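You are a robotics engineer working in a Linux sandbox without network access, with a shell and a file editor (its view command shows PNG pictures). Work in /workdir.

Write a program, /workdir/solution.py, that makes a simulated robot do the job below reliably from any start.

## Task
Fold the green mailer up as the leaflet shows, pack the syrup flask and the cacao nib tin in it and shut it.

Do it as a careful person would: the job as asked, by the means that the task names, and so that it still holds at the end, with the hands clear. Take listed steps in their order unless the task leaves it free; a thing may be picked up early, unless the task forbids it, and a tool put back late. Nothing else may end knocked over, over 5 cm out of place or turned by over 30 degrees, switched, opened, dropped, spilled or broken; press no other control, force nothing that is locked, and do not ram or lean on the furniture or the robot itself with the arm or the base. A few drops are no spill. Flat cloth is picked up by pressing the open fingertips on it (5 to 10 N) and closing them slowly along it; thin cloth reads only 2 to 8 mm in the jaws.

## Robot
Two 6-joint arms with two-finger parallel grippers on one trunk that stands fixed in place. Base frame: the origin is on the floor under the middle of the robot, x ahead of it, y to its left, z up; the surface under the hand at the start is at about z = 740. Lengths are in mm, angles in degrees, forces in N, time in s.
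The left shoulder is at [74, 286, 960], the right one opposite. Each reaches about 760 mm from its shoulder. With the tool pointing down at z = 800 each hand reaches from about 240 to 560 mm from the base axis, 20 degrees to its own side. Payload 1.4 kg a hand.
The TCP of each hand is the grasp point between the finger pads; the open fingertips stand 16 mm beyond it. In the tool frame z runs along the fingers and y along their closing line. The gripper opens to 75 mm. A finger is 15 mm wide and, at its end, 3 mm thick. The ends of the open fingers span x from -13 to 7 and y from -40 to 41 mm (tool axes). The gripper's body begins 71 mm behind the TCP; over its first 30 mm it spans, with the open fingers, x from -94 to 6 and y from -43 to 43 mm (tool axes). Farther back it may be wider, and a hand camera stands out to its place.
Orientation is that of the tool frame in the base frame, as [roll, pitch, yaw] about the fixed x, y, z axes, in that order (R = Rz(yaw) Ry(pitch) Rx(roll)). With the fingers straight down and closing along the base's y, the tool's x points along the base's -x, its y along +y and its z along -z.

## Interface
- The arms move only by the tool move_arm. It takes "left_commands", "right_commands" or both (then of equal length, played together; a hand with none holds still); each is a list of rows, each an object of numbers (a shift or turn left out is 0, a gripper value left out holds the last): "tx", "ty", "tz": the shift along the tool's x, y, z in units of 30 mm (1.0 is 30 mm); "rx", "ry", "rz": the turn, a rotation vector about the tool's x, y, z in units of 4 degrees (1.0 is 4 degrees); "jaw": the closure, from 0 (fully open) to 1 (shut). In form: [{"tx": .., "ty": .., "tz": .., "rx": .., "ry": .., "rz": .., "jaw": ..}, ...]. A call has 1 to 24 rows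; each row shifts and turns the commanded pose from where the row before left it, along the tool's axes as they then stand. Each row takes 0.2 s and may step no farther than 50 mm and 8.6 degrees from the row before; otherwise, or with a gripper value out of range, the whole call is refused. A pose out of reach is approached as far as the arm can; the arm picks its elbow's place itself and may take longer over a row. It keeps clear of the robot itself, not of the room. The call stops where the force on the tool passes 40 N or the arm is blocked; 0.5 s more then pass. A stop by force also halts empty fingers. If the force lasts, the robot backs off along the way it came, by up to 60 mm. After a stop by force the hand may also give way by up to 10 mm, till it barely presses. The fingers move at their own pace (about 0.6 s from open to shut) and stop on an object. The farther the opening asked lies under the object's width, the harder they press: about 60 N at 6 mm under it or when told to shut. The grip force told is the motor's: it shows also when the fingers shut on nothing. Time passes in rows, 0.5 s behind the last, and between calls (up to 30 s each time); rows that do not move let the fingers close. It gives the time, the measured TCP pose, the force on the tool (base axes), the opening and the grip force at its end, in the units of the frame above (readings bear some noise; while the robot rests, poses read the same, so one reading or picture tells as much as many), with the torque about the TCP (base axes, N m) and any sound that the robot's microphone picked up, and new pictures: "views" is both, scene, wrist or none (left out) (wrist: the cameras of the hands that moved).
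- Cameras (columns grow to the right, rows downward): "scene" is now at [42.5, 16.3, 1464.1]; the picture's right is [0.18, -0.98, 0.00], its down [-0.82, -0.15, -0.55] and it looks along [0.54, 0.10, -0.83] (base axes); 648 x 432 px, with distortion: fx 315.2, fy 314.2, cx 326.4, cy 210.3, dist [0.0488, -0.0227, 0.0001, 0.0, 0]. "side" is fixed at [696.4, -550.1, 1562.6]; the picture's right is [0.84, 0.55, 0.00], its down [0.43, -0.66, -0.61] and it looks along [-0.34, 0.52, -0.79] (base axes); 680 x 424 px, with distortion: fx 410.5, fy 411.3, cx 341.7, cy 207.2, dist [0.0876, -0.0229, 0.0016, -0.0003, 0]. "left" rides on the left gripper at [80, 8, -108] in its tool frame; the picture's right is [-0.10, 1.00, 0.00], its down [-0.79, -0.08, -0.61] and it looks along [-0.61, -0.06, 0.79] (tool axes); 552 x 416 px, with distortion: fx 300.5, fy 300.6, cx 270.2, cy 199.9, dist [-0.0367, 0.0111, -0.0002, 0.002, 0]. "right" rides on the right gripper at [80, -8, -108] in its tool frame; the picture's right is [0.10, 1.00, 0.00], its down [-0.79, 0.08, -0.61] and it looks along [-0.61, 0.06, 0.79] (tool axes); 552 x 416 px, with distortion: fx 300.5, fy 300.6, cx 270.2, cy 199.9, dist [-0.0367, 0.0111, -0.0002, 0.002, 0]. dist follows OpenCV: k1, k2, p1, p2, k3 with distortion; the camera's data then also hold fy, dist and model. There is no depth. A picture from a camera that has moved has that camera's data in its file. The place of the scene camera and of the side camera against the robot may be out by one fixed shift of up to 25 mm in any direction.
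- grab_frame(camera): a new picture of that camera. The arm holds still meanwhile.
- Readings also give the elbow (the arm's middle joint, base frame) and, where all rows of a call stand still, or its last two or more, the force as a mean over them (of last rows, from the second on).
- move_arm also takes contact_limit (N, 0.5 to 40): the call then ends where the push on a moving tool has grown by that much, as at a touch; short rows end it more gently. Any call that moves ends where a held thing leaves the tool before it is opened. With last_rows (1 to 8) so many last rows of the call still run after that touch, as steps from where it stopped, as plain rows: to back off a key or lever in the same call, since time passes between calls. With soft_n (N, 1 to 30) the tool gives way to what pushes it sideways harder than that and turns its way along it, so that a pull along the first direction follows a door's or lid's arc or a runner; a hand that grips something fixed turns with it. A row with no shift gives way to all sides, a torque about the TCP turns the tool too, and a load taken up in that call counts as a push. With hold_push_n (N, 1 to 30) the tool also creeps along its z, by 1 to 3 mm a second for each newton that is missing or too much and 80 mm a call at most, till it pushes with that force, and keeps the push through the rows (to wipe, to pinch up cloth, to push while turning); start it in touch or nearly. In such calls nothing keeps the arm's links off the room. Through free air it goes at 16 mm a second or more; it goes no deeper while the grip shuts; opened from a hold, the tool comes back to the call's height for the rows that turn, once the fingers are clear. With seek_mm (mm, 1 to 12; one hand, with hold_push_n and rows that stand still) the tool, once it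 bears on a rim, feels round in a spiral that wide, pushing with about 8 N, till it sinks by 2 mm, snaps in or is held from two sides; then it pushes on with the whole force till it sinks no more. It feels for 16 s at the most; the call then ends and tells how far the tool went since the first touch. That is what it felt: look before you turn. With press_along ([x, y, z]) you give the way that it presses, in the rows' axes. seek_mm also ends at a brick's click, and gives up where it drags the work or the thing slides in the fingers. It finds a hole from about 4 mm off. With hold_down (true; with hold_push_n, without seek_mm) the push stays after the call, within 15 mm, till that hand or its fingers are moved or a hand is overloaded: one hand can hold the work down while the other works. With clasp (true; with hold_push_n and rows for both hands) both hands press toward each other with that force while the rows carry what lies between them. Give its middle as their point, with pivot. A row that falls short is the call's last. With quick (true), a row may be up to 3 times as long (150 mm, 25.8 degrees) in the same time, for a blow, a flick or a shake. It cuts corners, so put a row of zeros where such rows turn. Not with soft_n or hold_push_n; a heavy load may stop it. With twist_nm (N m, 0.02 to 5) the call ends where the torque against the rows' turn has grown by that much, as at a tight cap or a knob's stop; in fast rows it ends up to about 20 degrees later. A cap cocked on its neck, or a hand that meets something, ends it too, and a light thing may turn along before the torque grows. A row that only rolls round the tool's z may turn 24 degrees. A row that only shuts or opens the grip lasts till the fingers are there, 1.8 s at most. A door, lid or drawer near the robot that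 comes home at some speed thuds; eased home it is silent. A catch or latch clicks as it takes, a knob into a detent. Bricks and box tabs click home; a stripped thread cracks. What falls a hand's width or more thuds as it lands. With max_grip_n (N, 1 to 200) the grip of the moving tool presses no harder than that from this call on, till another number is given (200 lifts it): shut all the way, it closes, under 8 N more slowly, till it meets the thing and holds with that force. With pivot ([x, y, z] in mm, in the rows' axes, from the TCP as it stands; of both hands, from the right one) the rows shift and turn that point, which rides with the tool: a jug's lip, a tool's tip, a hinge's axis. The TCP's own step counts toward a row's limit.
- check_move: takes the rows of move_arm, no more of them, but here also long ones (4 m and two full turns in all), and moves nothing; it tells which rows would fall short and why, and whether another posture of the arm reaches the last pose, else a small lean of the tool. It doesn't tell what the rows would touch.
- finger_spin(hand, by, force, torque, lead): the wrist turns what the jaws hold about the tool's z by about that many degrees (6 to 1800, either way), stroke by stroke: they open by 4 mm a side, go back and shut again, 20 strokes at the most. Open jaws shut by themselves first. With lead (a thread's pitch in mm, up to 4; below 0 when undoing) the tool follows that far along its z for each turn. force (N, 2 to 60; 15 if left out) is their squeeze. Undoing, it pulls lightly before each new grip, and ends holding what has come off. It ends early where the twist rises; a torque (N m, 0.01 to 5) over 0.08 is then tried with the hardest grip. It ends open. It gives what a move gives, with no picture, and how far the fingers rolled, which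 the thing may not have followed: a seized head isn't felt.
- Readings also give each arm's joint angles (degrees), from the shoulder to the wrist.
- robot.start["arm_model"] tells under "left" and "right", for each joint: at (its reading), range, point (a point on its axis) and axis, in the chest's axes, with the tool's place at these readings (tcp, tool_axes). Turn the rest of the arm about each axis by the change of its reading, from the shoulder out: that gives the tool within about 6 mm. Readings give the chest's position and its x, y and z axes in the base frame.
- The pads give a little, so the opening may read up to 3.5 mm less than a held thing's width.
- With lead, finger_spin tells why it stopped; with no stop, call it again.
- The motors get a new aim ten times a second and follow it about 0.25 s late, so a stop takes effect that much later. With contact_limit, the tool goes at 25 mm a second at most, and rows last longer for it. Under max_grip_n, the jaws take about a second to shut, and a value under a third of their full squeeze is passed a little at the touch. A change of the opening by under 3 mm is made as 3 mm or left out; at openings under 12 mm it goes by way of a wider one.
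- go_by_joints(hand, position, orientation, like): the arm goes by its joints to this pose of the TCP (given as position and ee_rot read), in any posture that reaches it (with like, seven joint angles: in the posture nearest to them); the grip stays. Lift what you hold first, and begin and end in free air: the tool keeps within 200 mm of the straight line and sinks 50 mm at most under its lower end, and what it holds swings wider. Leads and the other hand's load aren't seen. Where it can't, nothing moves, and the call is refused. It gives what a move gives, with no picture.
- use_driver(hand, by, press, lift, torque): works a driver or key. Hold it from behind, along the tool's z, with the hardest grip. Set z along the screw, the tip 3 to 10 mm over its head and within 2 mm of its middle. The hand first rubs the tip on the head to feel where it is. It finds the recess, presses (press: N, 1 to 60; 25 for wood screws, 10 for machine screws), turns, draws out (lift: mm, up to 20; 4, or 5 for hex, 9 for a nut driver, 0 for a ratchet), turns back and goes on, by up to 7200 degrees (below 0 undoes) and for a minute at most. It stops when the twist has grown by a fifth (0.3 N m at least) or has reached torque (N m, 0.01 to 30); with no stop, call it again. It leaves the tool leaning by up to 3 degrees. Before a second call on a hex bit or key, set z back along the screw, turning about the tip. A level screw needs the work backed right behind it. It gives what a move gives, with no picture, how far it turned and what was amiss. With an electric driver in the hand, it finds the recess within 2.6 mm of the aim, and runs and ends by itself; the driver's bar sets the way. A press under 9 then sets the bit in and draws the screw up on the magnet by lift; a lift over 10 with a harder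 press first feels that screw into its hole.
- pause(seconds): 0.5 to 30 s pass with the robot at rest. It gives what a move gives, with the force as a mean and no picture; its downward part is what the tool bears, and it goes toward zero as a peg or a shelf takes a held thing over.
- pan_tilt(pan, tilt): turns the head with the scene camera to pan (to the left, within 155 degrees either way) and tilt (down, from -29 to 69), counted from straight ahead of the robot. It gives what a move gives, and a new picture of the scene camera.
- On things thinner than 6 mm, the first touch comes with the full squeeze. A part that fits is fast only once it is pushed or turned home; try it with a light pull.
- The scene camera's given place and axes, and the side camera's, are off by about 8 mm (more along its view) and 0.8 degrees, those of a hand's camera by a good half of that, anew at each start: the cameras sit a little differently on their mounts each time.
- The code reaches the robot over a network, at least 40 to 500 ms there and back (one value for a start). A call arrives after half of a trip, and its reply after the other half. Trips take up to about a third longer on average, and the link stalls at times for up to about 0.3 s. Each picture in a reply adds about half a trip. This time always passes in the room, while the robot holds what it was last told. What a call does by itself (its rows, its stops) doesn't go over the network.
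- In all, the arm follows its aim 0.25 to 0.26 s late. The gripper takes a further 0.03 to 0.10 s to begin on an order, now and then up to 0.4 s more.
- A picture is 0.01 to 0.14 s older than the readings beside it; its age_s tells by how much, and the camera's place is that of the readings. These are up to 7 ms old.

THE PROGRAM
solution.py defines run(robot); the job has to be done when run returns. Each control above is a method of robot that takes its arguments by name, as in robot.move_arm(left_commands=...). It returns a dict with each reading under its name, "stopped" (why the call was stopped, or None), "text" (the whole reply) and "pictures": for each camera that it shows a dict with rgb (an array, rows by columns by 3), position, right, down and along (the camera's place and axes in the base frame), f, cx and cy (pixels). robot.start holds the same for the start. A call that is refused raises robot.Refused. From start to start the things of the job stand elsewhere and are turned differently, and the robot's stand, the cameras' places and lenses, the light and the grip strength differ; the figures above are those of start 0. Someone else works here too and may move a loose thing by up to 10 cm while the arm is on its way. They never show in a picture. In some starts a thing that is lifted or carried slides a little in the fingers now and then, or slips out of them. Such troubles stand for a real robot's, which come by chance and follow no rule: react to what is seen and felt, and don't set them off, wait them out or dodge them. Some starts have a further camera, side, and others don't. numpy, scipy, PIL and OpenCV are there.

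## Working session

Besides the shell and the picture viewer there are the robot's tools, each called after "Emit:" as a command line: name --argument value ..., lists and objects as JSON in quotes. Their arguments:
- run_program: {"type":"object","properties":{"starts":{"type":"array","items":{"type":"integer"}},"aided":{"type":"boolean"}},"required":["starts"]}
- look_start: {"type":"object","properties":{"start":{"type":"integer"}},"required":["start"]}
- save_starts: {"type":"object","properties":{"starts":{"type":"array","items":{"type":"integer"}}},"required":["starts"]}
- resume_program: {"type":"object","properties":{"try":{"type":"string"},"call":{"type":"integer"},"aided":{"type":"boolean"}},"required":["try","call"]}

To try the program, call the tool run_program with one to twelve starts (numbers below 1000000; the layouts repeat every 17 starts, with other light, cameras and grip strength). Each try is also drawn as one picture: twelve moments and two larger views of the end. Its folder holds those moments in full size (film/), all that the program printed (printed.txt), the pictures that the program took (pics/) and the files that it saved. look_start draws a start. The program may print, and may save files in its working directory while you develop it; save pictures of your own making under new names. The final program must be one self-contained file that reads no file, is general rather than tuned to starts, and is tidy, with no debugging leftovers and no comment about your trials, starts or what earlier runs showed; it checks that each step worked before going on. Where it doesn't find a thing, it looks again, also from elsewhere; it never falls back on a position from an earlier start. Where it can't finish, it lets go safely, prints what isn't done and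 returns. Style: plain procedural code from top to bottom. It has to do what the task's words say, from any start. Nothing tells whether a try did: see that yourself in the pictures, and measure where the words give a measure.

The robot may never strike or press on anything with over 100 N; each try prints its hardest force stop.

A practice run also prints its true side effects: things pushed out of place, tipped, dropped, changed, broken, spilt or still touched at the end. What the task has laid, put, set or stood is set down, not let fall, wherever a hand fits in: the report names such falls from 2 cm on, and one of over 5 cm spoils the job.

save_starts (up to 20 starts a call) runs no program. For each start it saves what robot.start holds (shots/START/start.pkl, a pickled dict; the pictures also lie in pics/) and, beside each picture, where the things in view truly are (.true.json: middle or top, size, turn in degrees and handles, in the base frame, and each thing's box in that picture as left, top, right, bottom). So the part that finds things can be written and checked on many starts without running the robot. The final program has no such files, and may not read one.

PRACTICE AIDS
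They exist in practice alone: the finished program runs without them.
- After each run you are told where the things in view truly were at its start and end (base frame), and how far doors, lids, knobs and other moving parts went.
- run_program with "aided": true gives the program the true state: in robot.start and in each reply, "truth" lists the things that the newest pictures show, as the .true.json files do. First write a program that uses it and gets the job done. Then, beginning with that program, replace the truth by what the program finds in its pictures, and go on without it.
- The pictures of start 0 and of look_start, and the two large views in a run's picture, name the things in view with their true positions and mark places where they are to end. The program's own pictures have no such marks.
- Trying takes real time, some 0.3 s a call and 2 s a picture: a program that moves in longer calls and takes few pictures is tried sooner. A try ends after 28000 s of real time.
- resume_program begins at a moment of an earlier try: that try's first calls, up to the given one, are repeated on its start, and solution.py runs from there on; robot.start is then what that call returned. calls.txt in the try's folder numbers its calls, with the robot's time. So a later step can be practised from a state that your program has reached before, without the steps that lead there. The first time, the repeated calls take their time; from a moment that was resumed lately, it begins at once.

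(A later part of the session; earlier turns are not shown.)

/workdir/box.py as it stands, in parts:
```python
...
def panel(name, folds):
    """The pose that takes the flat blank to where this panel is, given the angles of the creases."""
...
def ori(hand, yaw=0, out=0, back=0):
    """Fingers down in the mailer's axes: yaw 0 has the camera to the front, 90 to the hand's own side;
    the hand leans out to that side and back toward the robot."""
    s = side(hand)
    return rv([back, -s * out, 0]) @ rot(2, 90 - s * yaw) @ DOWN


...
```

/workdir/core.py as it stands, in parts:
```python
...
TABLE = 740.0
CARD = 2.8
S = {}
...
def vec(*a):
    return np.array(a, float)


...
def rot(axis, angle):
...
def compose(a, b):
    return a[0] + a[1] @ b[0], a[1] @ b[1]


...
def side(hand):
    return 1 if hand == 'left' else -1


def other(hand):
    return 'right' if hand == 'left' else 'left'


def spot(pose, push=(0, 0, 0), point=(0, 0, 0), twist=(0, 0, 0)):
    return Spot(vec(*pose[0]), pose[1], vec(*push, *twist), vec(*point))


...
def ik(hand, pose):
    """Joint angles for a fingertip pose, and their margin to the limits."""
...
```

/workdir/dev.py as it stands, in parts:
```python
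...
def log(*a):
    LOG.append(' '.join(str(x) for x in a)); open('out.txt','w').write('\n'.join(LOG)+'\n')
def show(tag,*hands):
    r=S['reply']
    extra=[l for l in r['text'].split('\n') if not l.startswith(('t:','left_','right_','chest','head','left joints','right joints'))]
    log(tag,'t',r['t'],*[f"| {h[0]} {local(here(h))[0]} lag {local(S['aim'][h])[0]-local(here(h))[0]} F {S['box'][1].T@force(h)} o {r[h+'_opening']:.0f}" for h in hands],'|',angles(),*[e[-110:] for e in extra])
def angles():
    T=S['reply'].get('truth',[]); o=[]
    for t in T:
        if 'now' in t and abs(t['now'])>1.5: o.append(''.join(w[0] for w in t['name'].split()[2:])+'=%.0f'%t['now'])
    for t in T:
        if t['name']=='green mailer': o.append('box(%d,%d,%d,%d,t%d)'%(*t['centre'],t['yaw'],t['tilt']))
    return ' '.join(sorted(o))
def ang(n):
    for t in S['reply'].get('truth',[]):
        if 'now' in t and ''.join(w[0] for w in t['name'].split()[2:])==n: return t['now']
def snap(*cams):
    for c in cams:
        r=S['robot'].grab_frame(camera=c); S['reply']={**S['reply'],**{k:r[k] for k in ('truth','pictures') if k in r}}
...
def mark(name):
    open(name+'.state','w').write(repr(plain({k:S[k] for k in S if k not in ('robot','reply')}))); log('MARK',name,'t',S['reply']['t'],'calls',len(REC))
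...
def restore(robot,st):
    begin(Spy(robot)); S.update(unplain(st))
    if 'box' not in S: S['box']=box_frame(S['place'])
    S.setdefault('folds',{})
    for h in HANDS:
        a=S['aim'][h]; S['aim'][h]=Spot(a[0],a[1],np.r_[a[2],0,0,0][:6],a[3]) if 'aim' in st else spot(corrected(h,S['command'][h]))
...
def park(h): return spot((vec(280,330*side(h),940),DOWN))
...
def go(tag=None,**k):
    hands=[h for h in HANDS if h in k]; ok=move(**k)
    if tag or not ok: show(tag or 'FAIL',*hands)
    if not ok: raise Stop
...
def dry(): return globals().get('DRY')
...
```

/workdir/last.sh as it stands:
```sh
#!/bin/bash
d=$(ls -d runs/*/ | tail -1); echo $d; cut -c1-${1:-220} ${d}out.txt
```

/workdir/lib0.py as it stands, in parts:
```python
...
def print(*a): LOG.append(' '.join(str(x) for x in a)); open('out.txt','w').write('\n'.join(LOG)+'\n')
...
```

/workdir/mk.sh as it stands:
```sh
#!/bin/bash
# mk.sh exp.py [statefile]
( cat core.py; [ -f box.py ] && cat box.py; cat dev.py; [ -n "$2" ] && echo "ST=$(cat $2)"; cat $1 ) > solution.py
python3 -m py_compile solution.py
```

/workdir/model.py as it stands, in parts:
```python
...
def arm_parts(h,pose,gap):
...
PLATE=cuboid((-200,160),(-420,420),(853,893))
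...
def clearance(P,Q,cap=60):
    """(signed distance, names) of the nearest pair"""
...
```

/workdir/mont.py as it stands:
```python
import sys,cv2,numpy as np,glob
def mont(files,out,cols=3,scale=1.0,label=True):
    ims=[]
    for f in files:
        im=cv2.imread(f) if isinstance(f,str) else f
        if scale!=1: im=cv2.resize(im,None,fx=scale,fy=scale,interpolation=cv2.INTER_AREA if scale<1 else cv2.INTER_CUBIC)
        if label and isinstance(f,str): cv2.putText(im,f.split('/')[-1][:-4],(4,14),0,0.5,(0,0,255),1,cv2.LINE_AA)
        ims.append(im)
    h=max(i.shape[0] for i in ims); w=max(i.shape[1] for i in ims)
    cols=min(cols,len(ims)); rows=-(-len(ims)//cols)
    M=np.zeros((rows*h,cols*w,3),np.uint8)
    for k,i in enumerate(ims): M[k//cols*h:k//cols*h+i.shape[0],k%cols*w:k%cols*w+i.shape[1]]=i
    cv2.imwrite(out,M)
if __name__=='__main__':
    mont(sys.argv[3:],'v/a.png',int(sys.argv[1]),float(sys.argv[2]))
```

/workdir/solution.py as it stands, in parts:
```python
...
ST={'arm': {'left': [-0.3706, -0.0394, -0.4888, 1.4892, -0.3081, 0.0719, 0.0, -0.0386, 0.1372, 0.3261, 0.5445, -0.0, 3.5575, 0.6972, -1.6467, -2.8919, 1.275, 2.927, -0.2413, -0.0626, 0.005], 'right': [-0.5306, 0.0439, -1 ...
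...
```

View /workdir/runs/028_start1/film.png

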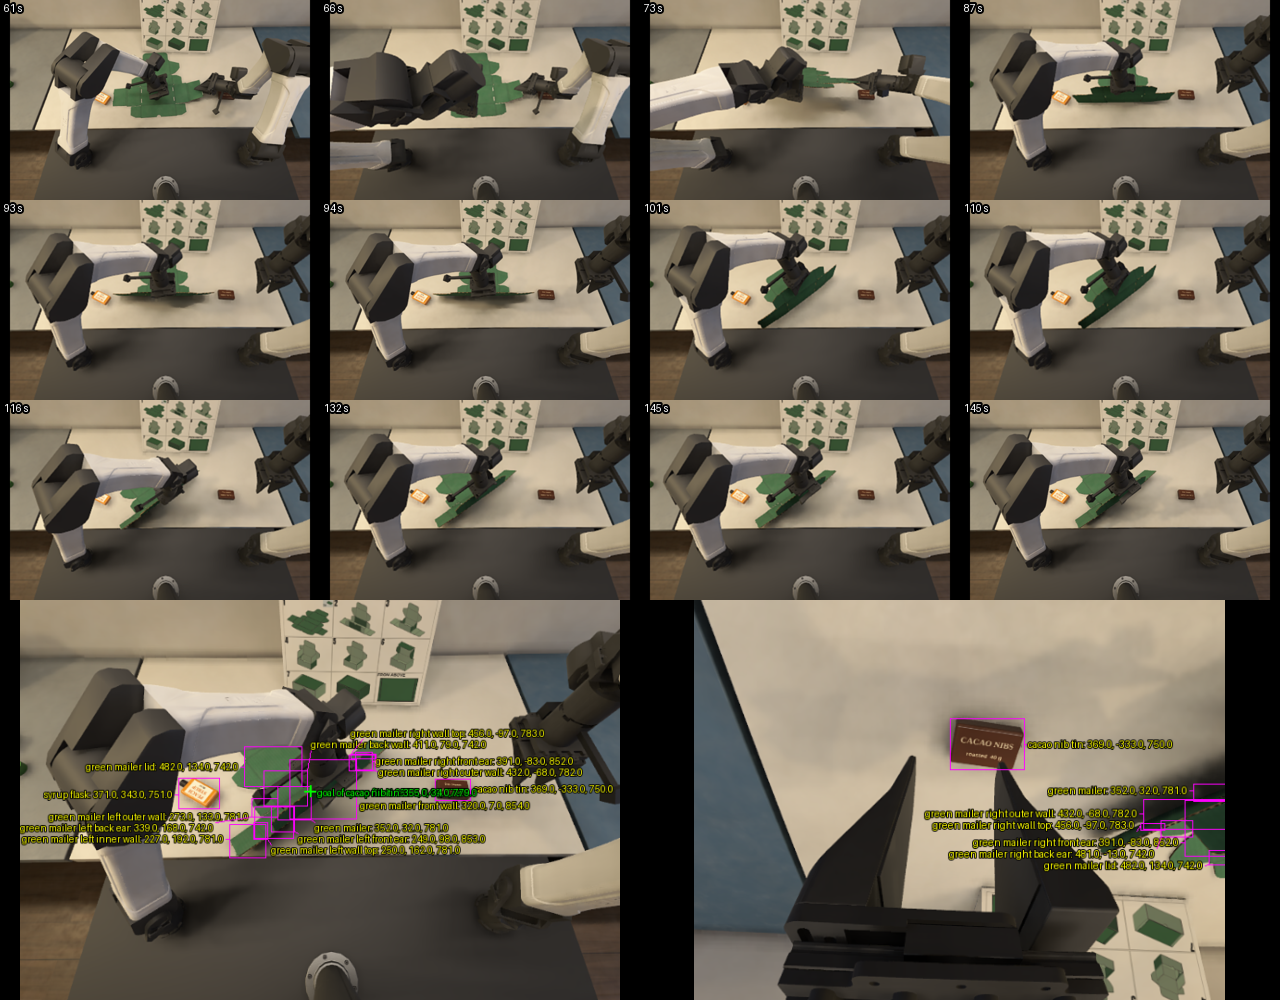

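```bash
cd /workdir
cat > t.py <<'E'
exec(open('core.py').read()+open('box.py').read())
np.set_printoptions(precision=0,suppress=True)
def tilted(edge,y,yaw,angle):
    R=rot(2,yaw)@rot(0,-angle); return vec(*edge)-R@vec(0,y,0),R
b='left'
for x,y in ((330,0),(370,-60),(330,-60),(370,0)):
  for yaw in (-50,-35,-20,0):
    o=[]
    for beta in (90,120,140,150,160):
        B=tilted((x,y,TABLE),56.5,yaw,beta); g=compose(B,(vec(-35,-56.5,1.4),rot(0,90)@ori(b,90,10)))
        q,m=ik(b,g); o.append('%d:%d %s'%(beta,m,q if beta==160 else ''))
    print(x,y,yaw,*o)
E
python3 t.py
```

```text
330 0 -50 90:41  120:31  140:11  150:-5  160:-32 [ 12.  98.  14. 120.  33. -61.]
330 0 -35 90:41  120:46  140:37  150:27  160:11 [  8.  69.  74.  77.  26. -45.]
330 0 -20 90:40  120:56  140:37  150:27  160:18 [  4.  51. 110.  33.  20. -18.]
330 0 0 90:36  120:41  140:27  150:24  160:22 [  4.  43. 150. -48.  24.  34.]
370 -60 -50 90:32  120:22  140:-4  150:-17  160:-28 [ 17.  97.  14. 116.  29. -54.]
370 -60 -35 90:32  120:41  140:36  150:28  160:13 [ 14.  76.  55.  75.  22. -32.]
370 -60 -20 90:30  120:57  140:39  150:28  160:17 [ 13.  54. 104.  14.  20.   6.]
370 -60 0 90:26  120:57  140:39  150:35  160:29 [ 15.  47. 141. -58.  32.  51.]
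330 -60 -50 90:36  120:31  140:14  150:-1  160:-25 [ 19.  97.  14. 114.  28. -52.]
330 -60 -35 90:35  120:48  140:37  150:27  160:19 [ 16.  66.  77.  61.  21. -28.]
330 -60 -20 90:33  120:62  140:39  150:28  160:18 [ 14.  49. 117.   2.  20.  10.]
330 -60 0 90:30  120:49  140:30  150:25  160:17 [ 17.  48. 150. -70.  34.  54.]
370 0 -50 90:38  120:23  140:-2  150:-24  160:-33 [ 11.  98.  14. 122.  34. -62.]
370 0 -35 90:38  120:40  140:29  150:17  160:-1 [  7.  79.  52.  89.  26. -47.]
370 0 -20 90:37  120:55  140:37  150:27  160:18 [  4.  57.  97.  42.  20. -19.]
370 0 0 90:34  120:50  140:37  150:32  160:22 [  3.  44. 140. -38.  24.  33.]
```

```bash
cd /workdir && cat > e9.py <<'E'
def tilted(edge,y,yaw,angle):
    R=rot(2,yaw)@rot(0,-angle); return vec(*edge)-R@vec(0,y,0),R
def main(robot):
    restore(robot,ST); snap('scene'); a='right'; b=other(a); s=-side(a)
    RB=rot(0,90)@ori(b,90,10); GB=(vec(-s*35,-56.5+1,CARD/2),RB)
    def hang(x,h,beta,F=0,M=0,yaw=-30,y=-50):
        S['box']=tilted((x,y,TABLE+h),56.5,yaw,beta); S['folds']=dict(bw=beta-np.degrees(np.arcsin(h/241)))
        p,R=compose(S['box'],GB); c=vec(x,y,TABLE+h)+S['box'][1]@[-s*35,0,0]
        return spot((c,R),(0,0,-F),R.T@(c-p),M*S['box'][1][:,0])
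    go('lower',step=25,**{b:[hang(370,150,55,1,-100,-90-s*6,s*8),hang(345,90,65,2,-200,-80,0),hang(345,40,75,3,-250,-55,-20),hang(350,25,80,3,-300)]})
    go('press',step=15,**{b:[hang(350,0,90,9,-380)]})
    for beta in (120,140,160): go('over',step=15,**{b:[hang(350,0,beta,beta*.09,-4.2*beta)]})
    snap('side','scene'); mark('over')
    Ra=rot(2,-90)@ori(a,90,15)
    def P(beta,up,F=0):
        return spot((compose(tilted((350,-50,TABLE+1.4),56.5,-30,beta),(vec(50,-20,-1.4-up),np.eye(3)))[0],Ra),(0,0,-F))
    go('A',gap=0,**{a:[P(160,90),P(160,10)]}); go('touch',**{a:[P(160,0,8)]})
    g=hang(350,0,160); go('open',gap=16,rest=2,**{b:g}); go('out',**{b:[g._replace(p=g.p-85*g.R[:,2]),g._replace(p=g.p-90*g.R[:,2]+[0,0,100])]})
    go('flat',step=10,**{a:[P(175,0,12)]}); go('flat',step=10,**{a:[P(178,0,20)]}); snap('side','scene')
    go('up',step=15,**{a:[P(160,0,8),P(140,0,6),P(120,0,4),P(100,0,2)]}); go('up',step=15,**{a:[P(80,0),P(70,30)]}); snap('side','scene'); show('end',a); mark('tipped')
E
./mk.sh e9.py runs/027_start1/handed.state && python3 dry.py 5,7,9
```

```text
1 t4 l 16 | boxl -1.4 f+1.1 fw 15
    ^ lower
2 t6 l 4 | boxl -1.4 f+1.1 fw 3
    ^ press
3 t8 l 6 | boxl -1.4 f-1.1 fw 5
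    ^ over
4 t9 l 5 | boxl -1.4 f+1.3 fw 4
    ^ over
5 t11 l 5 | boxl -1.4 f+1.1 fw 4
    ^ over
    MARK over t 11.2 calls 5
6 t15 r 17 | boxl -1.4 f+1.1 fw 0
    ^ A
7 t17 r 2 | hands 35.7 body body 1 | boxl -1.4 f+1.1 fw 0
    ^ touch
8 t18 l 5 | hands 35.0 f-1.3 f-1.3 0 | cmd 24.2 f-1.3 f-1.3 2 | boxl 6.6 f-1.3 fw 0
    ^ open
9 t20 l 6 | ik -10 l [  2  57  63  97  26 -46] 5 | boxl 6.6 f+1.2 fw 0
    ^ out
10 t22 r 3 | boxr 0.6 f-1.1 base 2
    ^ flat
11 t23 r 3 | boxr -3.2 f-1.1 base 2
    ^ flat
12 t26 r 12 | boxr 6.3 f-1.1 base 1
    ^ up
13 t28 r 5
    ^ up
    ^ end
    MARK tipped t 28.2 calls 13
```

View /workdir/v/a.png

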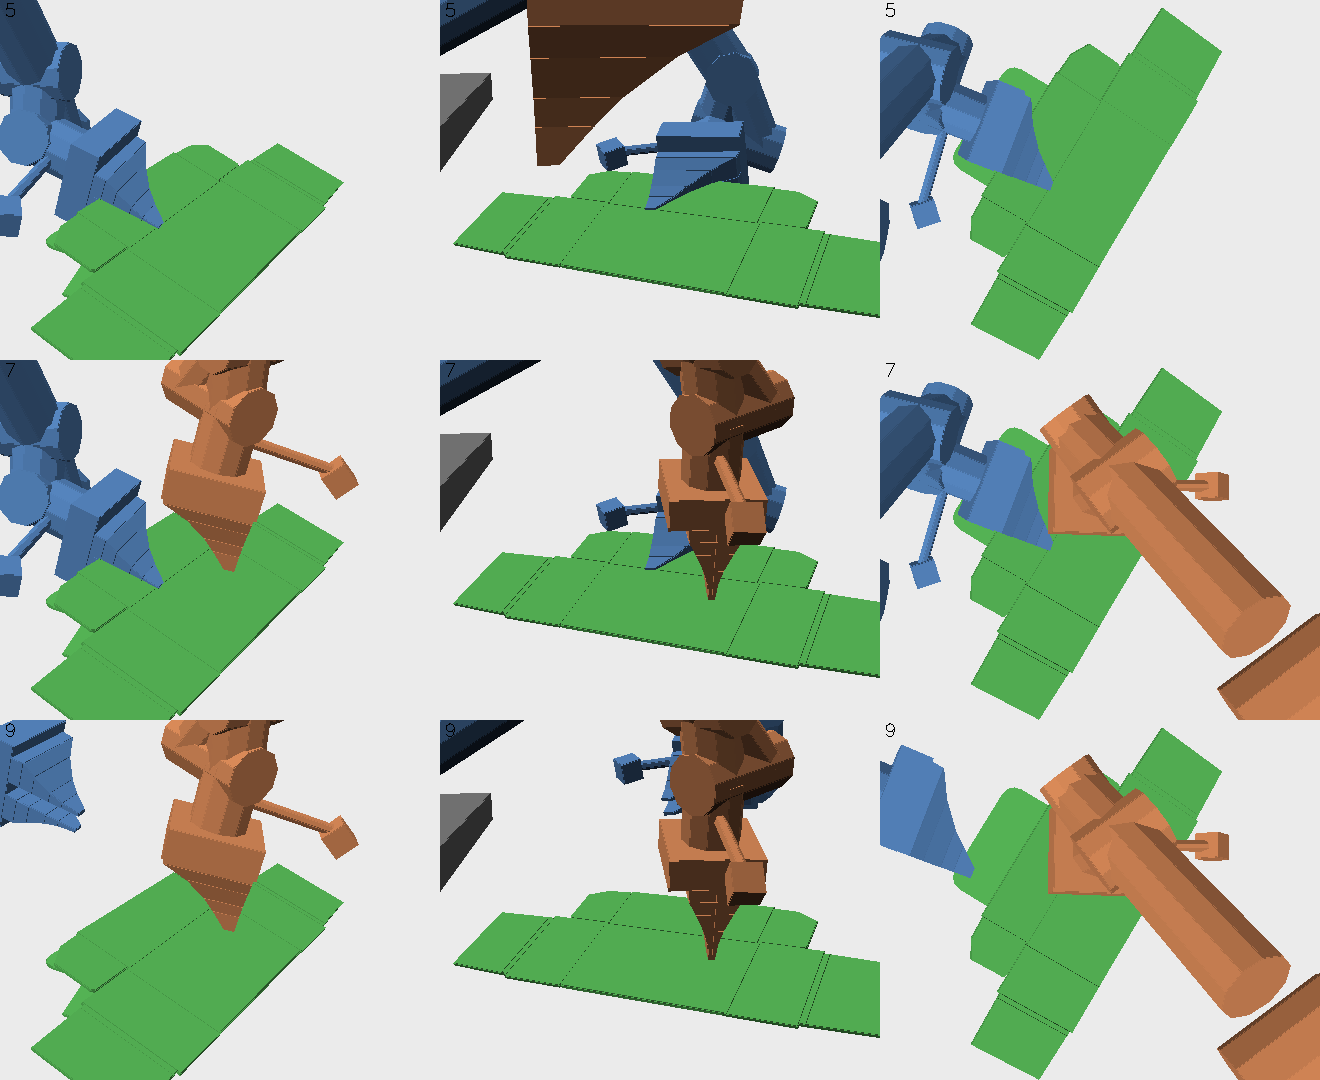

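```bash
cd /workdir && python3 - <<'E'
s=open('e9.py').read()
s=s.replace("g._replace(p=g.p-90*g.R[:,2]+[0,0,100])]","spot((vec(380,220,930),hang(350,0,120).R))]")
s=s.replace("    Ra=rot","    if not dry() and ang('bw')<148:\n        g=hang(350,0,90,5); go(**{b:[g,hang(350,0,70)]}); go('open',gap=75,rest=3,**{b:S['aim'][b]}); return\n    Ra=rot")
open('e9.py','w').write(s)
E
./mk.sh e9.py runs/027_start1/handed.state && python3 dry.py | grep -v '\^'
```

```text
1 t4 l 16 | boxl -1.4 f+1.1 fw 15
2 t6 l 4 | boxl -1.4 f+1.1 fw 3
3 t8 l 6 | boxl -1.4 f-1.1 fw 5
4 t9 l 5 | boxl -1.4 f+1.3 fw 4
5 t11 l 5 | boxl -1.4 f+1.1 fw 4
    MARK over t 11.2 calls 5
6 t15 r 17 | boxl -1.4 f+1.1 fw 0
7 t17 r 2 | hands 35.7 body body 1 | boxl -1.4 f+1.1 fw 0
8 t18 l 5 | hands 35.0 f-1.3 f-1.3 0 | cmd 24.2 f-1.3 f-1.3 2 | boxl 6.6 f-1.3 fw 0
9 t21 l 10 | ik 11 l [  2  58  74  77  30 -39] 3 | boxr -40.5 body fw 9
10 t23 r 3 | boxr -47.1 body fw 0
11 t24 r 3 | boxr -33.3 body fw 0
12 t27 r 12 | boxr -45.2 body fw 3
13 t29 r 5
    MARK tipped t 29.0 calls 13
```

Emit:
resume_program --try "runs/027_start1" --call 38 --aided true

```text
start 1: the program ran to its end; ended at 100 s after 10 calls; force stops 0; side effects: none; picture: runs/029_start1/film.png
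truly, at the start (base frame, mm): green mailer middle [377.0, 31.0, 741.0], turned -87.0 degrees; syrup flask middle [363.0, 335.0, 751.0], turned 62.0 degrees; green mailer inside top [381.0, 31.0, 743.0], turned -87.0 degrees; cacao nib tin middle [369.0, -333.0, 750.0], turned 85.0 degrees; green mailer left outer wall middle [370.0, 159.0, 741.0], turned to -0.0 degrees (shut 90.0, open 0.0); green mailer left wall top middle [368.0, 197.0, 741.0], turned to 0.0 degrees (shut 90.0, open 0.0); green mailer right front ear middle [294.0, -89.0, 741.0], turned to -0.0 degrees (shut 90.0, open 0.0); green mailer left inner wall middle [366.0, 234.0, 741.0], turned to 0.0 degrees (shut 90.0, open 0.0); green mailer right outer wall middle [384.0, -97.0, 741.0], turned to -0.0 degrees (shut 90.0, open 0.0); green mailer right wall top middle [386.0, -134.0, 741.0], turned to 0.0 degrees (shut 90.0, open 0.0); green mailer left front ear middle [281.0, 141.0, 741.0], turned to -0.0 degrees (shut 90.0, open 0.0); green mailer right inner wall middle [388.0, -172.0, 741.0], turned to 0.0 degrees (shut 90.0, open 0.0); green mailer left back ear middle [460.0, 151.0, 741.0], turned to 0.0 degrees (shut 90.0, open 0.0); green mailer front wall middle [287.0, 26.0, 741.0], turned to 0.0 degrees (shut 90.0, open 0.0); green mailer right back ear middle [473.0, -79.0, 741.0], turned to 0.0 degrees (shut 90.0, open 0.0); green mailer back wall middle [468.0, 36.0, 741.0], turned to -0.0 degrees (shut 90.0, open 0.0)
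truly, at the end (base frame, mm): green mailer middle [356.0, -74.0, 795.0], turned -42.0 degrees; syrup flask middle [363.0, 335.0, 751.0], turned 62.0 degrees; green mailer inside top [358.0, -72.0, 792.0], turned -42.0 degrees; cacao nib tin middle [369.0, -333.0, 750.0], turned 85.0 degrees; green mailer front wall middle [335.0, -97.0, 880.0], turned to -1.5 degrees (shut 90.0, open 0.0); green mailer left front ear middle [249.0, -20.0, 879.0], turned to 0.0 degrees (shut 90.0, open 0.0); green mailer left outer wall middle [261.0, 12.0, 795.0], turned to 0.9 degrees (shut 90.0, open 0.0); green mailer left wall top middle [233.0, 38.0, 795.0], turned to 0.2 degrees (shut 90.0, open 0.0); green mailer back wall middle [392.0, -34.0, 742.0], turned to 69.9 degrees (shut 90.0, open 0.0); green mailer left back ear middle [306.0, 42.0, 742.0], turned to 1.3 degrees (shut 90.0, open 0.0); green mailer right front ear middle [420.0, -174.0, 879.0], turned to 0.0 degrees (shut 90.0, open 0.0); green mailer left inner wall middle [207.0, 64.0, 796.0], turned to 0.4 degrees (shut 90.0, open 0.0); green mailer right outer wall middle [452.0, -159.0, 795.0], turned to 2.2 degrees (shut 90.0, open 0.0); green mailer lid middle [451.0, 32.0, 751.0], turned to 10.3 degrees (shut 90.0, open 0.0); green mailer right back ear middle [476.0, -112.0, 742.0], turned to 1.3 degrees (shut 90.0, open 0.0); green mailer left lid wing middle [371.0, 104.0, 752.0], turned to 1.0 degrees (shut 90.0, open 0.0)
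truly, parts that move: green mailer left outer wall turns from 90 (shut) to 0 (open) degrees: -0 at the start, -2.2 to 2.5 on the way, 0.9 at the end; green mailer left wall top turns from 90 (shut) to 0 (open) degrees: 0 at the start, 0 to 14.2 on the way, 0.2 at the end; green mailer right front ear turns from 90 (shut) to 0 (open) degrees: -0 at the start, -0 to -0 on the way, 0 at the end; green mailer left inner wall turns from 90 (shut) to 0 (open) degrees: 0 at the start, 0 to 12.9 on the way, 0.4 at the end; green mailer right outer wall turns from 90 (shut) to 0 (open) degrees: -0 at the start, -0.5 to 11 on the way, 2.2 at the end; green mailer right wall top turns from 90 (shut) to 0 (open) degrees: 0 at the start, -1.3 to 7.9 on the way, 1.3 at the end; green mailer left front ear turns from 90 (shut) to 0 (open) degrees: -0 at the start, -0 to -0 on the way, 0 at the end; green mailer right inner wall turns from 90 (shut) to 0 (open) degrees: 0 at the start, -1.4 to 8.3 on the way, 1.3 at the end
```

```bash
cd /workdir && ./last.sh; d=$(ls -d runs/*/ | tail -1); python3 mont.py 3 0.7 $d/pics/*side.png
```

```text
runs/029_start1/
lower t 86.7 | l [-32.6  61.3   2.2] lag [-2.4 -4.8 -2.2] F [-2.2  0.   2.4] o 2 | box(350,-54,817,-32,t74) bw=60 fw=6 l=12 liw=9 low=2 lwt=10 row=2
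press t 88.3 | l [-29.2  54.9  -4.3] lag [-5.8  1.6  4.3] F [ 3.6 -9.1 -0.3] o 2 | box(355,-47,798,-30,t85) bw=85 fw=6 liw=6 low=2 lwt=7 row=2
over t 90.4 | l [-28.2  51.9  13.8] lag [ -6.8   4.6 -13.8] F [  2.8 -13.1  -3.5] o 2 | box(374,-15,790,-30,t121) bw=121 fw=-4
over t 92.2 | l [-29.4  47.7   9.1] lag [-5.6  8.8 -9.1] F [ -0.2 -12.1 -10.3] o 2 | box(381,-2,781,-29,t141) bw=138 fw=-5 l=3 low=-2
over t 94.0 | l [-23.7  40.5 -13.6] lag [-11.3  16.   13.6] F [ -1.3 -12.5 -17.4] o 3 | box(390,6,786,-29,t170) bw=140 fw=-11 l=30 lbe=-5 row=2
MARK over t 94.0 calls 8
open t 100.0 | l [-30.8  55.1   0.3] lag [-4.2  1.4 -0.3] F [-0.5 -0.2  0.5] o 75 | box(356,-74,795,-42,t70) bw=70 l=10 row=2
```

```bash
cd /workdir
cat > e9.py <<'E'
def tilted(edge,y,yaw,angle):
    R=rot(2,yaw)@rot(0,-angle); return vec(*edge)-R@vec(0,y,0),R
def main(robot):
    restore(robot,ST); snap('scene'); a='right'; b=other(a); s=-side(a)
    RB=rot(0,90)@ori(b,90,10); GB=(vec(-s*35,-56.5+1,CARD/2),RB); Y=-90+s*52
    def hang(x,h,beta,F=0,M=0,yaw=Y,y=-s*20,G=GB):
        S['box']=tilted((x,y,TABLE+h),56.5,yaw,beta); S['folds']=dict(bw=beta-np.degrees(np.arcsin(h/241)))
        p,R=compose(S['box'],G); c=vec(x,y,TABLE+h)+S['box'][1]@[-s*35,0,0]
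        return spot((c,R),(0,0,-F),R.T@(c-p),M*S['box'][1][:,0])
    go('lower',step=25,**{b:[hang(370,150,55,1,-100,-90-s*6,s*8),hang(350,100,62,1,-150,-90+s*20,0),hang(345,55,70,2,-200)]})
    go('press',step=15,**{b:[hang(345,20,80,3,-300),hang(345,0,90,9,-380)]})
    go('over',step=15,**{b:[hang(345,0,136,12,-570)]})
    go('back',step=15,**{b:[hang(345,0,90,7,-240),hang(345,0,56,1)]})
    G2=(vec(-s*35,-56.5-32,CARD/2),RB); g=hang(345,0,56)
    go('open',gap=10,rest=1,**{b:g}); g=spot(compose(S['box'],G2)); go('out',step=15,**{b:g}); go('shut',gap=0,rest=3,**{b:g})
    def front(c,yaw,tilt,phi,F=0,M=0):
        S['box']=tilted(c,-56.5,yaw,tilt); S['folds']=dict(bw=55,fw=phi-tilt)
        p,R=compose(compose(S['box'],panel('fw',S['folds'])),G2); c=c+S['box'][1]@[-s*35,0,1.4]
        return spot((c,R),(0,0,-F),R.T@(c-p),M*S['box'][1][:,0])
    C=lambda t:compose(tilted((345,-s*20,TABLE),56.5,Y,t),(vec(0,-56.5,0),np.eye(3)))[0]
    c0=vec(325,-s*30,TABLE)
    go('down',step=20,**{b:[front(C(35),Y,35,62,1,-110),front((C(12)+c0)/2+[0,0,12],Y,12,72,2,-250),front(c0,Y,0,85,6,-360)]})
    go('over',step=15,**{b:[front(c0,Y,0,136,9,-570)]}); snap('side')
    c1=vec(375-56.5,0,TABLE)
    go('turn',step=20,**{b:[front(c0,Y,0,90,4,-240),front(c0,Y,0,65,1,-70),front(c1,-90,0,60,1,-30),front(c1,-90,0,56,1)]})
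    g=S['aim'][b]._replace(push=np.zeros(6)); go('open',gap=30,rest=2,**{b:g})
    go('away',**{b:[g._replace(p=g.p-60*g.R[:,2]),park(b)]}); snap('scene','side'); log(angles()); mark('walls')
E
./mk.sh e9.py runs/027_start1/handed.state && python3 dry.py | grep -v '\^'
```

```text
1 t4 l 14 | boxl -1.4 f-1.1 fw 13
2 t6 l 6 | boxl -1.4 f+1.1 fw 5
3 t8 l 9 | boxl -1.4 f+1.2 fw 8
4 t12 l 14 | plate 10.7 cam  l 13 | boxl -1.4 f+1.1 fw 13
5 t13 l 2 | plate 13.8 cam  l 0 | boxl 3.6 f+1.1 fw 0
6 t16 l 10 | ik 6 l [ 72  56  51  81 124  33] 9 | plate 19.2 cam  l 1 | boxl 3.6 f-1.1 fw 1
7 t17 l 4 | ik 6 l [ 72  56  51  81 124  33] 0 | plate 33.7 body  l 0 | boxl -1.4 f+1.2 fw 0
8 t20 l 10 | ik 10 l [ 72  57  52  77 120  34] 1 | plate -14.1 cam  l 5 | boxl -1.4 f-1.1 fw 9
9 t22 l 7 | plate 28.3 cam  l 0 | boxl -1.4 f-1.1 fw 6
10 t27 l 19 | plate -4.5 cam  l 10 | boxl -1.4 f+1.2 fw 18
11 t28 l 3 | plate 0.9 j5  l 0 | boxl 13.6 f+1.2 fw 0
12 t32 l 16 | plate -3.1 body  l 1
    
    MARK walls t 32.4 calls 12
```

```bash
cd /workdir && cat > t.py <<'E'
from model import *
exec(open('box.py').read())
np.set_printoptions(precision=0,suppress=True)
def tilted(edge,y,yaw,angle):
    R=rot(2,yaw)@rot(0,-angle); return vec(*edge)-R@vec(0,y,0),R
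b='left'
def ev(g):
    q,m=ik(b,g); return '%3d/%3d'%(m,clearance({k:v for k,v in arm_parts(b,g,10).items() if k!='upper'},{'':PLATE},60)[0])
for out in (10,25):
 RB=rot(0,90)@ori(b,90,out)
 for x,y in ((345,-20),(380,0),(380,50),(410,30)):
  for yaw in (-60,-50,-40):
    o=[]
    for beta,d in ((56,0),(56,32),(56,70),(136,0)):
        B=tilted((x,y,TABLE),56.5,yaw,beta); o.append(ev(compose(B,(vec(-35,-56.5-d,1.4),RB))))
    for phi in (70,136):
        B=tilted((x-20,y-10,TABLE),-56.5,yaw,0); o.append(ev(compose(compose(B,panel('fw',dict(fw=phi))),(vec(-35,-56.5-32,1.4),RB))))
    print(out,x,y,yaw,*o)
E
python3 t.py
```

```text
10 345 -20 -60  42/ 14  34/ 16  25/ 40  -9/ 60  58/ 34  24/ 60
10 345 -20 -50  30/ 18  22/ 23  12/ 40  13/ 60  51/ 17  41/ 60
10 345 -20 -40  17/ 18   8/ 35  -4/ 46  31/ 60  44/  4  41/ 60
10 380 0 -60  47/ 42  40/ 45  31/ 50 -19/ 60  60/ 60  13/ 60
10 380 0 -50  35/ 36  27/ 50  18/ 57   0/ 60  54/ 52  31/ 60
10 380 0 -40  22/ 34  14/ 50   2/ 60  21/ 60  47/ 39  41/ 60
10 380 50 -60  54/ 42  47/ 45  37/ 50 -23/ 60  59/ 60  13/ 60
10 380 50 -50  44/ 36  36/ 50  27/ 57  -1/ 60  61/ 52  27/ 60
10 380 50 -40  32/ 34  24/ 50  15/ 60  16/ 60  55/ 39  41/ 60
10 410 30 -60  54/ 60  46/ 60  37/ 60 -23/ 60  63/ 60   2/ 60
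10 410 30 -50  42/ 56  34/ 60  25/ 60 -17/ 60  57/ 60  21/ 60
10 410 30 -40  29/ 53  21/ 60  11/ 60   9/ 60  51/ 60  38/ 60
25 345 -20 -60  52/  0  51/  7  50/ 33  23/ 60  51/ 32  37/ 60
25 345 -20 -50  48/ -6  48/ 11  38/ 33  37/ 60  57/ 11  38/ 60
25 345 -20 -40  43/ -7  34/ 19  24/ 35  37/ 60  60/ -5  41/ 60
25 380 0 -60  54/ 29  53/ 33  52/ 41  10/ 60  51/ 60  37/ 60
25 380 0 -50  50/ 14  49/ 27  44/ 46  32/ 60  56/ 46  37/ 60
25 380 0 -40  47/  5  41/ 24  31/ 51  37/ 60  62/ 28  39/ 60
25 380 50 -60  43/ 29  46/ 33  52/ 41   5/ 60  40/ 60  36/ 60
25 380 50 -50  51/ 14  50/ 27  49/ 46  24/ 60  44/ 46  37/ 60
25 380 50 -40  48/  5  47/ 24  39/ 51  37/ 60  50/ 28  37/ 60
25 410 30 -60  50/ 58  53/ 53  54/ 60 -11/ 60  49/ 60  31/ 60
25 410 30 -50  52/ 43  51/ 42  50/ 60  20/ 60  53/ 60  37/ 60
25 410 30 -40  49/ 34  48/ 37  38/ 60  37/ 60  59/ 58  38/ 60
```

```bash
cd /workdir && python3 - <<'E'
s=open('e9.py').read()
s=s.replace("Y=-90+s*52","Y=-90+s*48").replace("y=-s*20,G","y=0,G").replace("hang(350,100","hang(375,100").replace("hang(345,","hang(380,").replace("(345,-s*20,TABLE)","(380,0,TABLE)")
s=s.replace("G2=(vec(-s*35,-56.5-32,CARD/2),RB)","G2=(vec(-s*35,-56.5-32,CARD/2),rot(0,90)@ori(b,90,25))").replace("c0=vec(325,-s*30,TABLE)","c0=vec(370,0,TABLE)")
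s=s.replace("front(c0,Y,0,65,1,-70),front(c1,-90,0,60,1,-30),front(c1,-90,0,56,1)","front(c0,Y,0,80,2,-170),front(c1,-90,0,80,2,-170)").replace("go('open',gap=30,","go('open',gap=75,").replace("g._replace(p=g.p-60*g.R[:,2])","g._replace(p=g.p+[0,0,70])")
open('e9.py','w').write(s)
E
./mk.sh e9.py runs/027_start1/handed.state && python3 dry.py | grep -v '\^'
```

```text
1 t4 l 14 | boxl -1.4 f-1.1 fw 13
2 t6 l 6 | boxl -1.4 f-1.1 fw 5
3 t8 l 10 | boxl -1.4 f-1.1 fw 9
4 t12 l 15 | plate 25.8 cam  l 14 | boxl -1.4 f+1.1 fw 14
5 t13 l 2 | plate 28.8 cam  l 0 | boxl 3.6 f+1.1 fw 0
6 t16 l 10 | plate 20.8 cam  l 7 | boxl 3.6 f+1.2 fw 1
7 t18 l 4 | plate 21.4 cam  l 0 | boxl -1.4 f+1.1 fw 0
8 t21 l 10 | plate -13.8 cam  l 3 | boxl -1.4 f+1.1 fw 9
9 t23 l 7 | boxl -1.4 f-1.1 fw 6
10 t27 l 15 | boxl -1.4 f+1.1 fw 14
11 t28 l 3
12 t32 l 17
    
    MARK walls t 32.2 calls 12
```

Emit:
resume_program --try "runs/027_start1" --call 38 --aided true

```text
start 1: the program ran to its end; ended at 117 s after 16 calls; force stops 0; side effects: none; picture: runs/030_start1/film.png
truly, at the start (base frame, mm): green mailer middle [377.0, 31.0, 741.0], turned -87.0 degrees; syrup flask middle [363.0, 335.0, 751.0], turned 62.0 degrees; green mailer inside top [381.0, 31.0, 743.0], turned -87.0 degrees; cacao nib tin middle [369.0, -333.0, 750.0], turned 85.0 degrees; green mailer left outer wall middle [370.0, 159.0, 741.0], turned to -0.0 degrees (shut 90.0, open 0.0); green mailer left wall top middle [368.0, 197.0, 741.0], turned to 0.0 degrees (shut 90.0, open 0.0); green mailer right front ear middle [294.0, -89.0, 741.0], turned to -0.0 degrees (shut 90.0, open 0.0); green mailer left inner wall middle [366.0, 234.0, 741.0], turned to 0.0 degrees (shut 90.0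, open 0.0); green mailer right outer wall middle [384.0, -97.0, 741.0], turned to -0.0 degrees (shut 90.0, open 0.0); green mailer right wall top middle [386.0, -134.0, 741.0], turned to 0.0 degrees (shut 90.0, open 0.0); green mailer left front ear middle [281.0, 141.0, 741.0], turned to -0.0 degrees (shut 90.0, open 0.0); green mailer right inner wall middle [388.0, -172.0, 741.0], turned to 0.0 degrees (shut 90.0, open 0.0); green mailer left back ear middle [460.0, 151.0, 741.0], turned to 0.0 degrees (shut 90.0, open 0.0); green mailer front wall middle [287.0, 26.0, 741.0], turned to 0.0 degrees (shut 90.0, open 0.0); green mailer right back ear middle [473.0, -79.0, 741.0], turned to 0.0 degrees (shut 90.0, open 0.0); green mailer back wall middle [468.0, 36.0, 741.0], turned to -0.0 degrees (shut 90.0, open 0.0)
truly, at the end (base frame, mm): green mailer middle [368.0, 8.0, 741.0], turned -90.0 degrees; syrup flask middle [363.0, 335.0, 751.0], turned 62.0 degrees; green mailer inside top [372.0, 8.0, 743.0], turned -90.0 degrees; cacao nib tin middle [369.0, -333.0, 750.0], turned 85.0 degrees; green mailer left inner wall middle [366.0, 211.0, 743.0], turned to 1.0 degrees (shut 90.0, open 0.0); green mailer left front ear middle [299.0, 122.0, 773.0], turned to -1.4 degrees (shut 90.0, open 0.0); green mailer left wall top middle [367.0, 173.0, 742.0], turned to 0.9 degrees (shut 90.0, open 0.0); green mailer right inner wall middle [370.0, -195.0, 747.0], turned to 1.2 degrees (shut 90.0, open 0.0); green mailer left outer wall middle [367.0, 136.0, 742.0], turned to 0.0 degrees (shut 90.0, open 0.0); green mailer right wall top middle [369.0, -158.0, 744.0], turned to 1.1 degrees (shut 90.0, open 0.0); green mailer left lid wing middle [493.0, 116.0,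 844.0], turned to 1.0 degrees (shut 90.0, open 0.0); green mailer left back ear middle [442.0, 123.0, 769.0], turned to 0.2 degrees (shut 90.0, open 0.0); green mailer right front ear middle [301.0, -108.0, 773.0], turned to -1.1 degrees (shut 90.0, open 0.0); green mailer right outer wall middle [369.0, -120.0, 743.0], turned to 2.3 degrees (shut 90.0, open 0.0); green mailer right back ear middle [444.0, -107.0, 769.0], turned to 1.3 degrees (shut 90.0, open 0.0); green mailer right lid wing middle [495.0, -99.0, 844.0], turned to 0.1 degrees (shut 90.0, open 0.0)
truly, parts that move: green mailer left outer wall turns from 90 (shut) to 0 (open) degrees: -0 at the start, -1.5 to 0.5 on the way, 0 at the end; green mailer left wall top turns from 90 (shut) to 0 (open) degrees: 0 at the start, 0 to 1 on the way, 0.9 at the end; green mailer right front ear turns from 90 (shut) to 0 (open) degrees: -0 at the start, -3 to -0 on the way, -1.1 at the end; green mailer left inner wall turns from 90 (shut) to 0 (open) degrees: 0 at the start, 0 to 1.1 on the way, 1 at the end; green mailer right outer wall turns from 90 (shut) to 0 (open) degrees: -0 at the start, -0 to 2.8 on the way, 2.3 at the end; green mailer right wall top turns from 90 (shut) to 0 (open) degrees: 0 at the start, 0 to 1.3 on the way, 1.1 at the end; green mailer left front ear turns from 90 (shut) to 0 (open) degrees: -0 at the start, -1.4 to -0 on the way, -1.4 at the end; green mailer right inner wall turns from 90 (shut) to 0 (open) degrees: 0 at the start, 0 to 1.3 on the way, 1.2 at the end
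```

```bash
cd /workdir && ./last.sh; d=$(ls -d runs/*/ | tail -1); python3 mont.py 3 0.7 $d/pics/*side.png
```

```text
runs/030_start1/
lower t 86.3 | l [-31.9  59.4  -3.7] lag [-3.1 -2.9  3.7] F [-3.   0.9  1.4] o 2 | box(369,-16,847,-43,t65) bw=41 fw=6 l=13 row=3
press t 88.3 | l [-32.6  55.7 -11.7] lag [-2.4  0.8 11.7] F [ 5.2 -9.3 -0.1] o 2 | box(378,-3,799,-42,t87) bw=86 fw=6 row=2
over t 91.2 | l [-33.1  54.3   7.7] lag [-1.9  2.2 -7.7] F [ -4.3  -6.1 -10.2] o 2 | box(411,34,782,-42,t140) bw=137 fw=-7 l=3
back t 95.0 | l [-35.3  53.8  -3. ] lag [0.3 2.7 3. ] F [-3.5  0.3  1.4] o 2 | box(356,-25,788,-42,t55) bw=57 fw=2 row=2
open t 96.2 | l [-33.4  54.2  -1.3] lag [-1.6  2.3  1.3] F [ 0.1  0.2 -0.6] o 10 | box(357,-24,789,-42,t57) bw=56 row=2
out t 99.2 | l [-34.8 -86.3  -0. ] lag [-0.2 -2.2  1.4] F [ 3.3 -0.7 -1.8] o 10 | box(357,-24,789,-42,t56) bw=56 row=2
shut t 100.8 | l [-35.2 -85.7   0.5] lag [ 0.2 -2.8  0.9] F [ 0.9 -0.3 -0.9] o 2 | box(356,-24,789,-42,t56) bw=56 row=2
down t 103.7 | l [-37.4 -69.4  -6.2] lag [ 2.4 12.9  7.6] F [ 1.3 -1.3  3.9] o 2 | box(396,35,741,-43,t0) bw=56 fw=87 row=2
over t 105.9 | l [-42.7 -62.3  -5.3] lag [7.7 5.8 6.7] F [-0.4 -1.3  5.4] o 2 | box(402,48,741,-43,t0) bw=56 fw=136 rfe=-3 row=2
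turn t 110.2 | l [-38.8 -63.1  -5. ] lag [3.8 6.6 6.4] F [0.4 1.4 0.4] o 2 | box(368,7,742,-89,t0) bw=56 fw=81 row=2
open t 111.6 | l [-36.5 -58.8  -2.4] lag [1.5 2.3 3.8] F [ 0.2 -1.2 -0.2] o 75 | box(368,8,741,-90,t0) bw=56 fw=71 row=2
away t 115.9 | l [-329.6  -94.1  198.3] lag [-0.4 -0.9  1.7] F [ 0.7 -2.3 -1.5] o 75 | box(368,8,741,-90,t0) row=2
box(368,8,741,-90,t0) row=2
MARK walls t 115.9 calls 16
```

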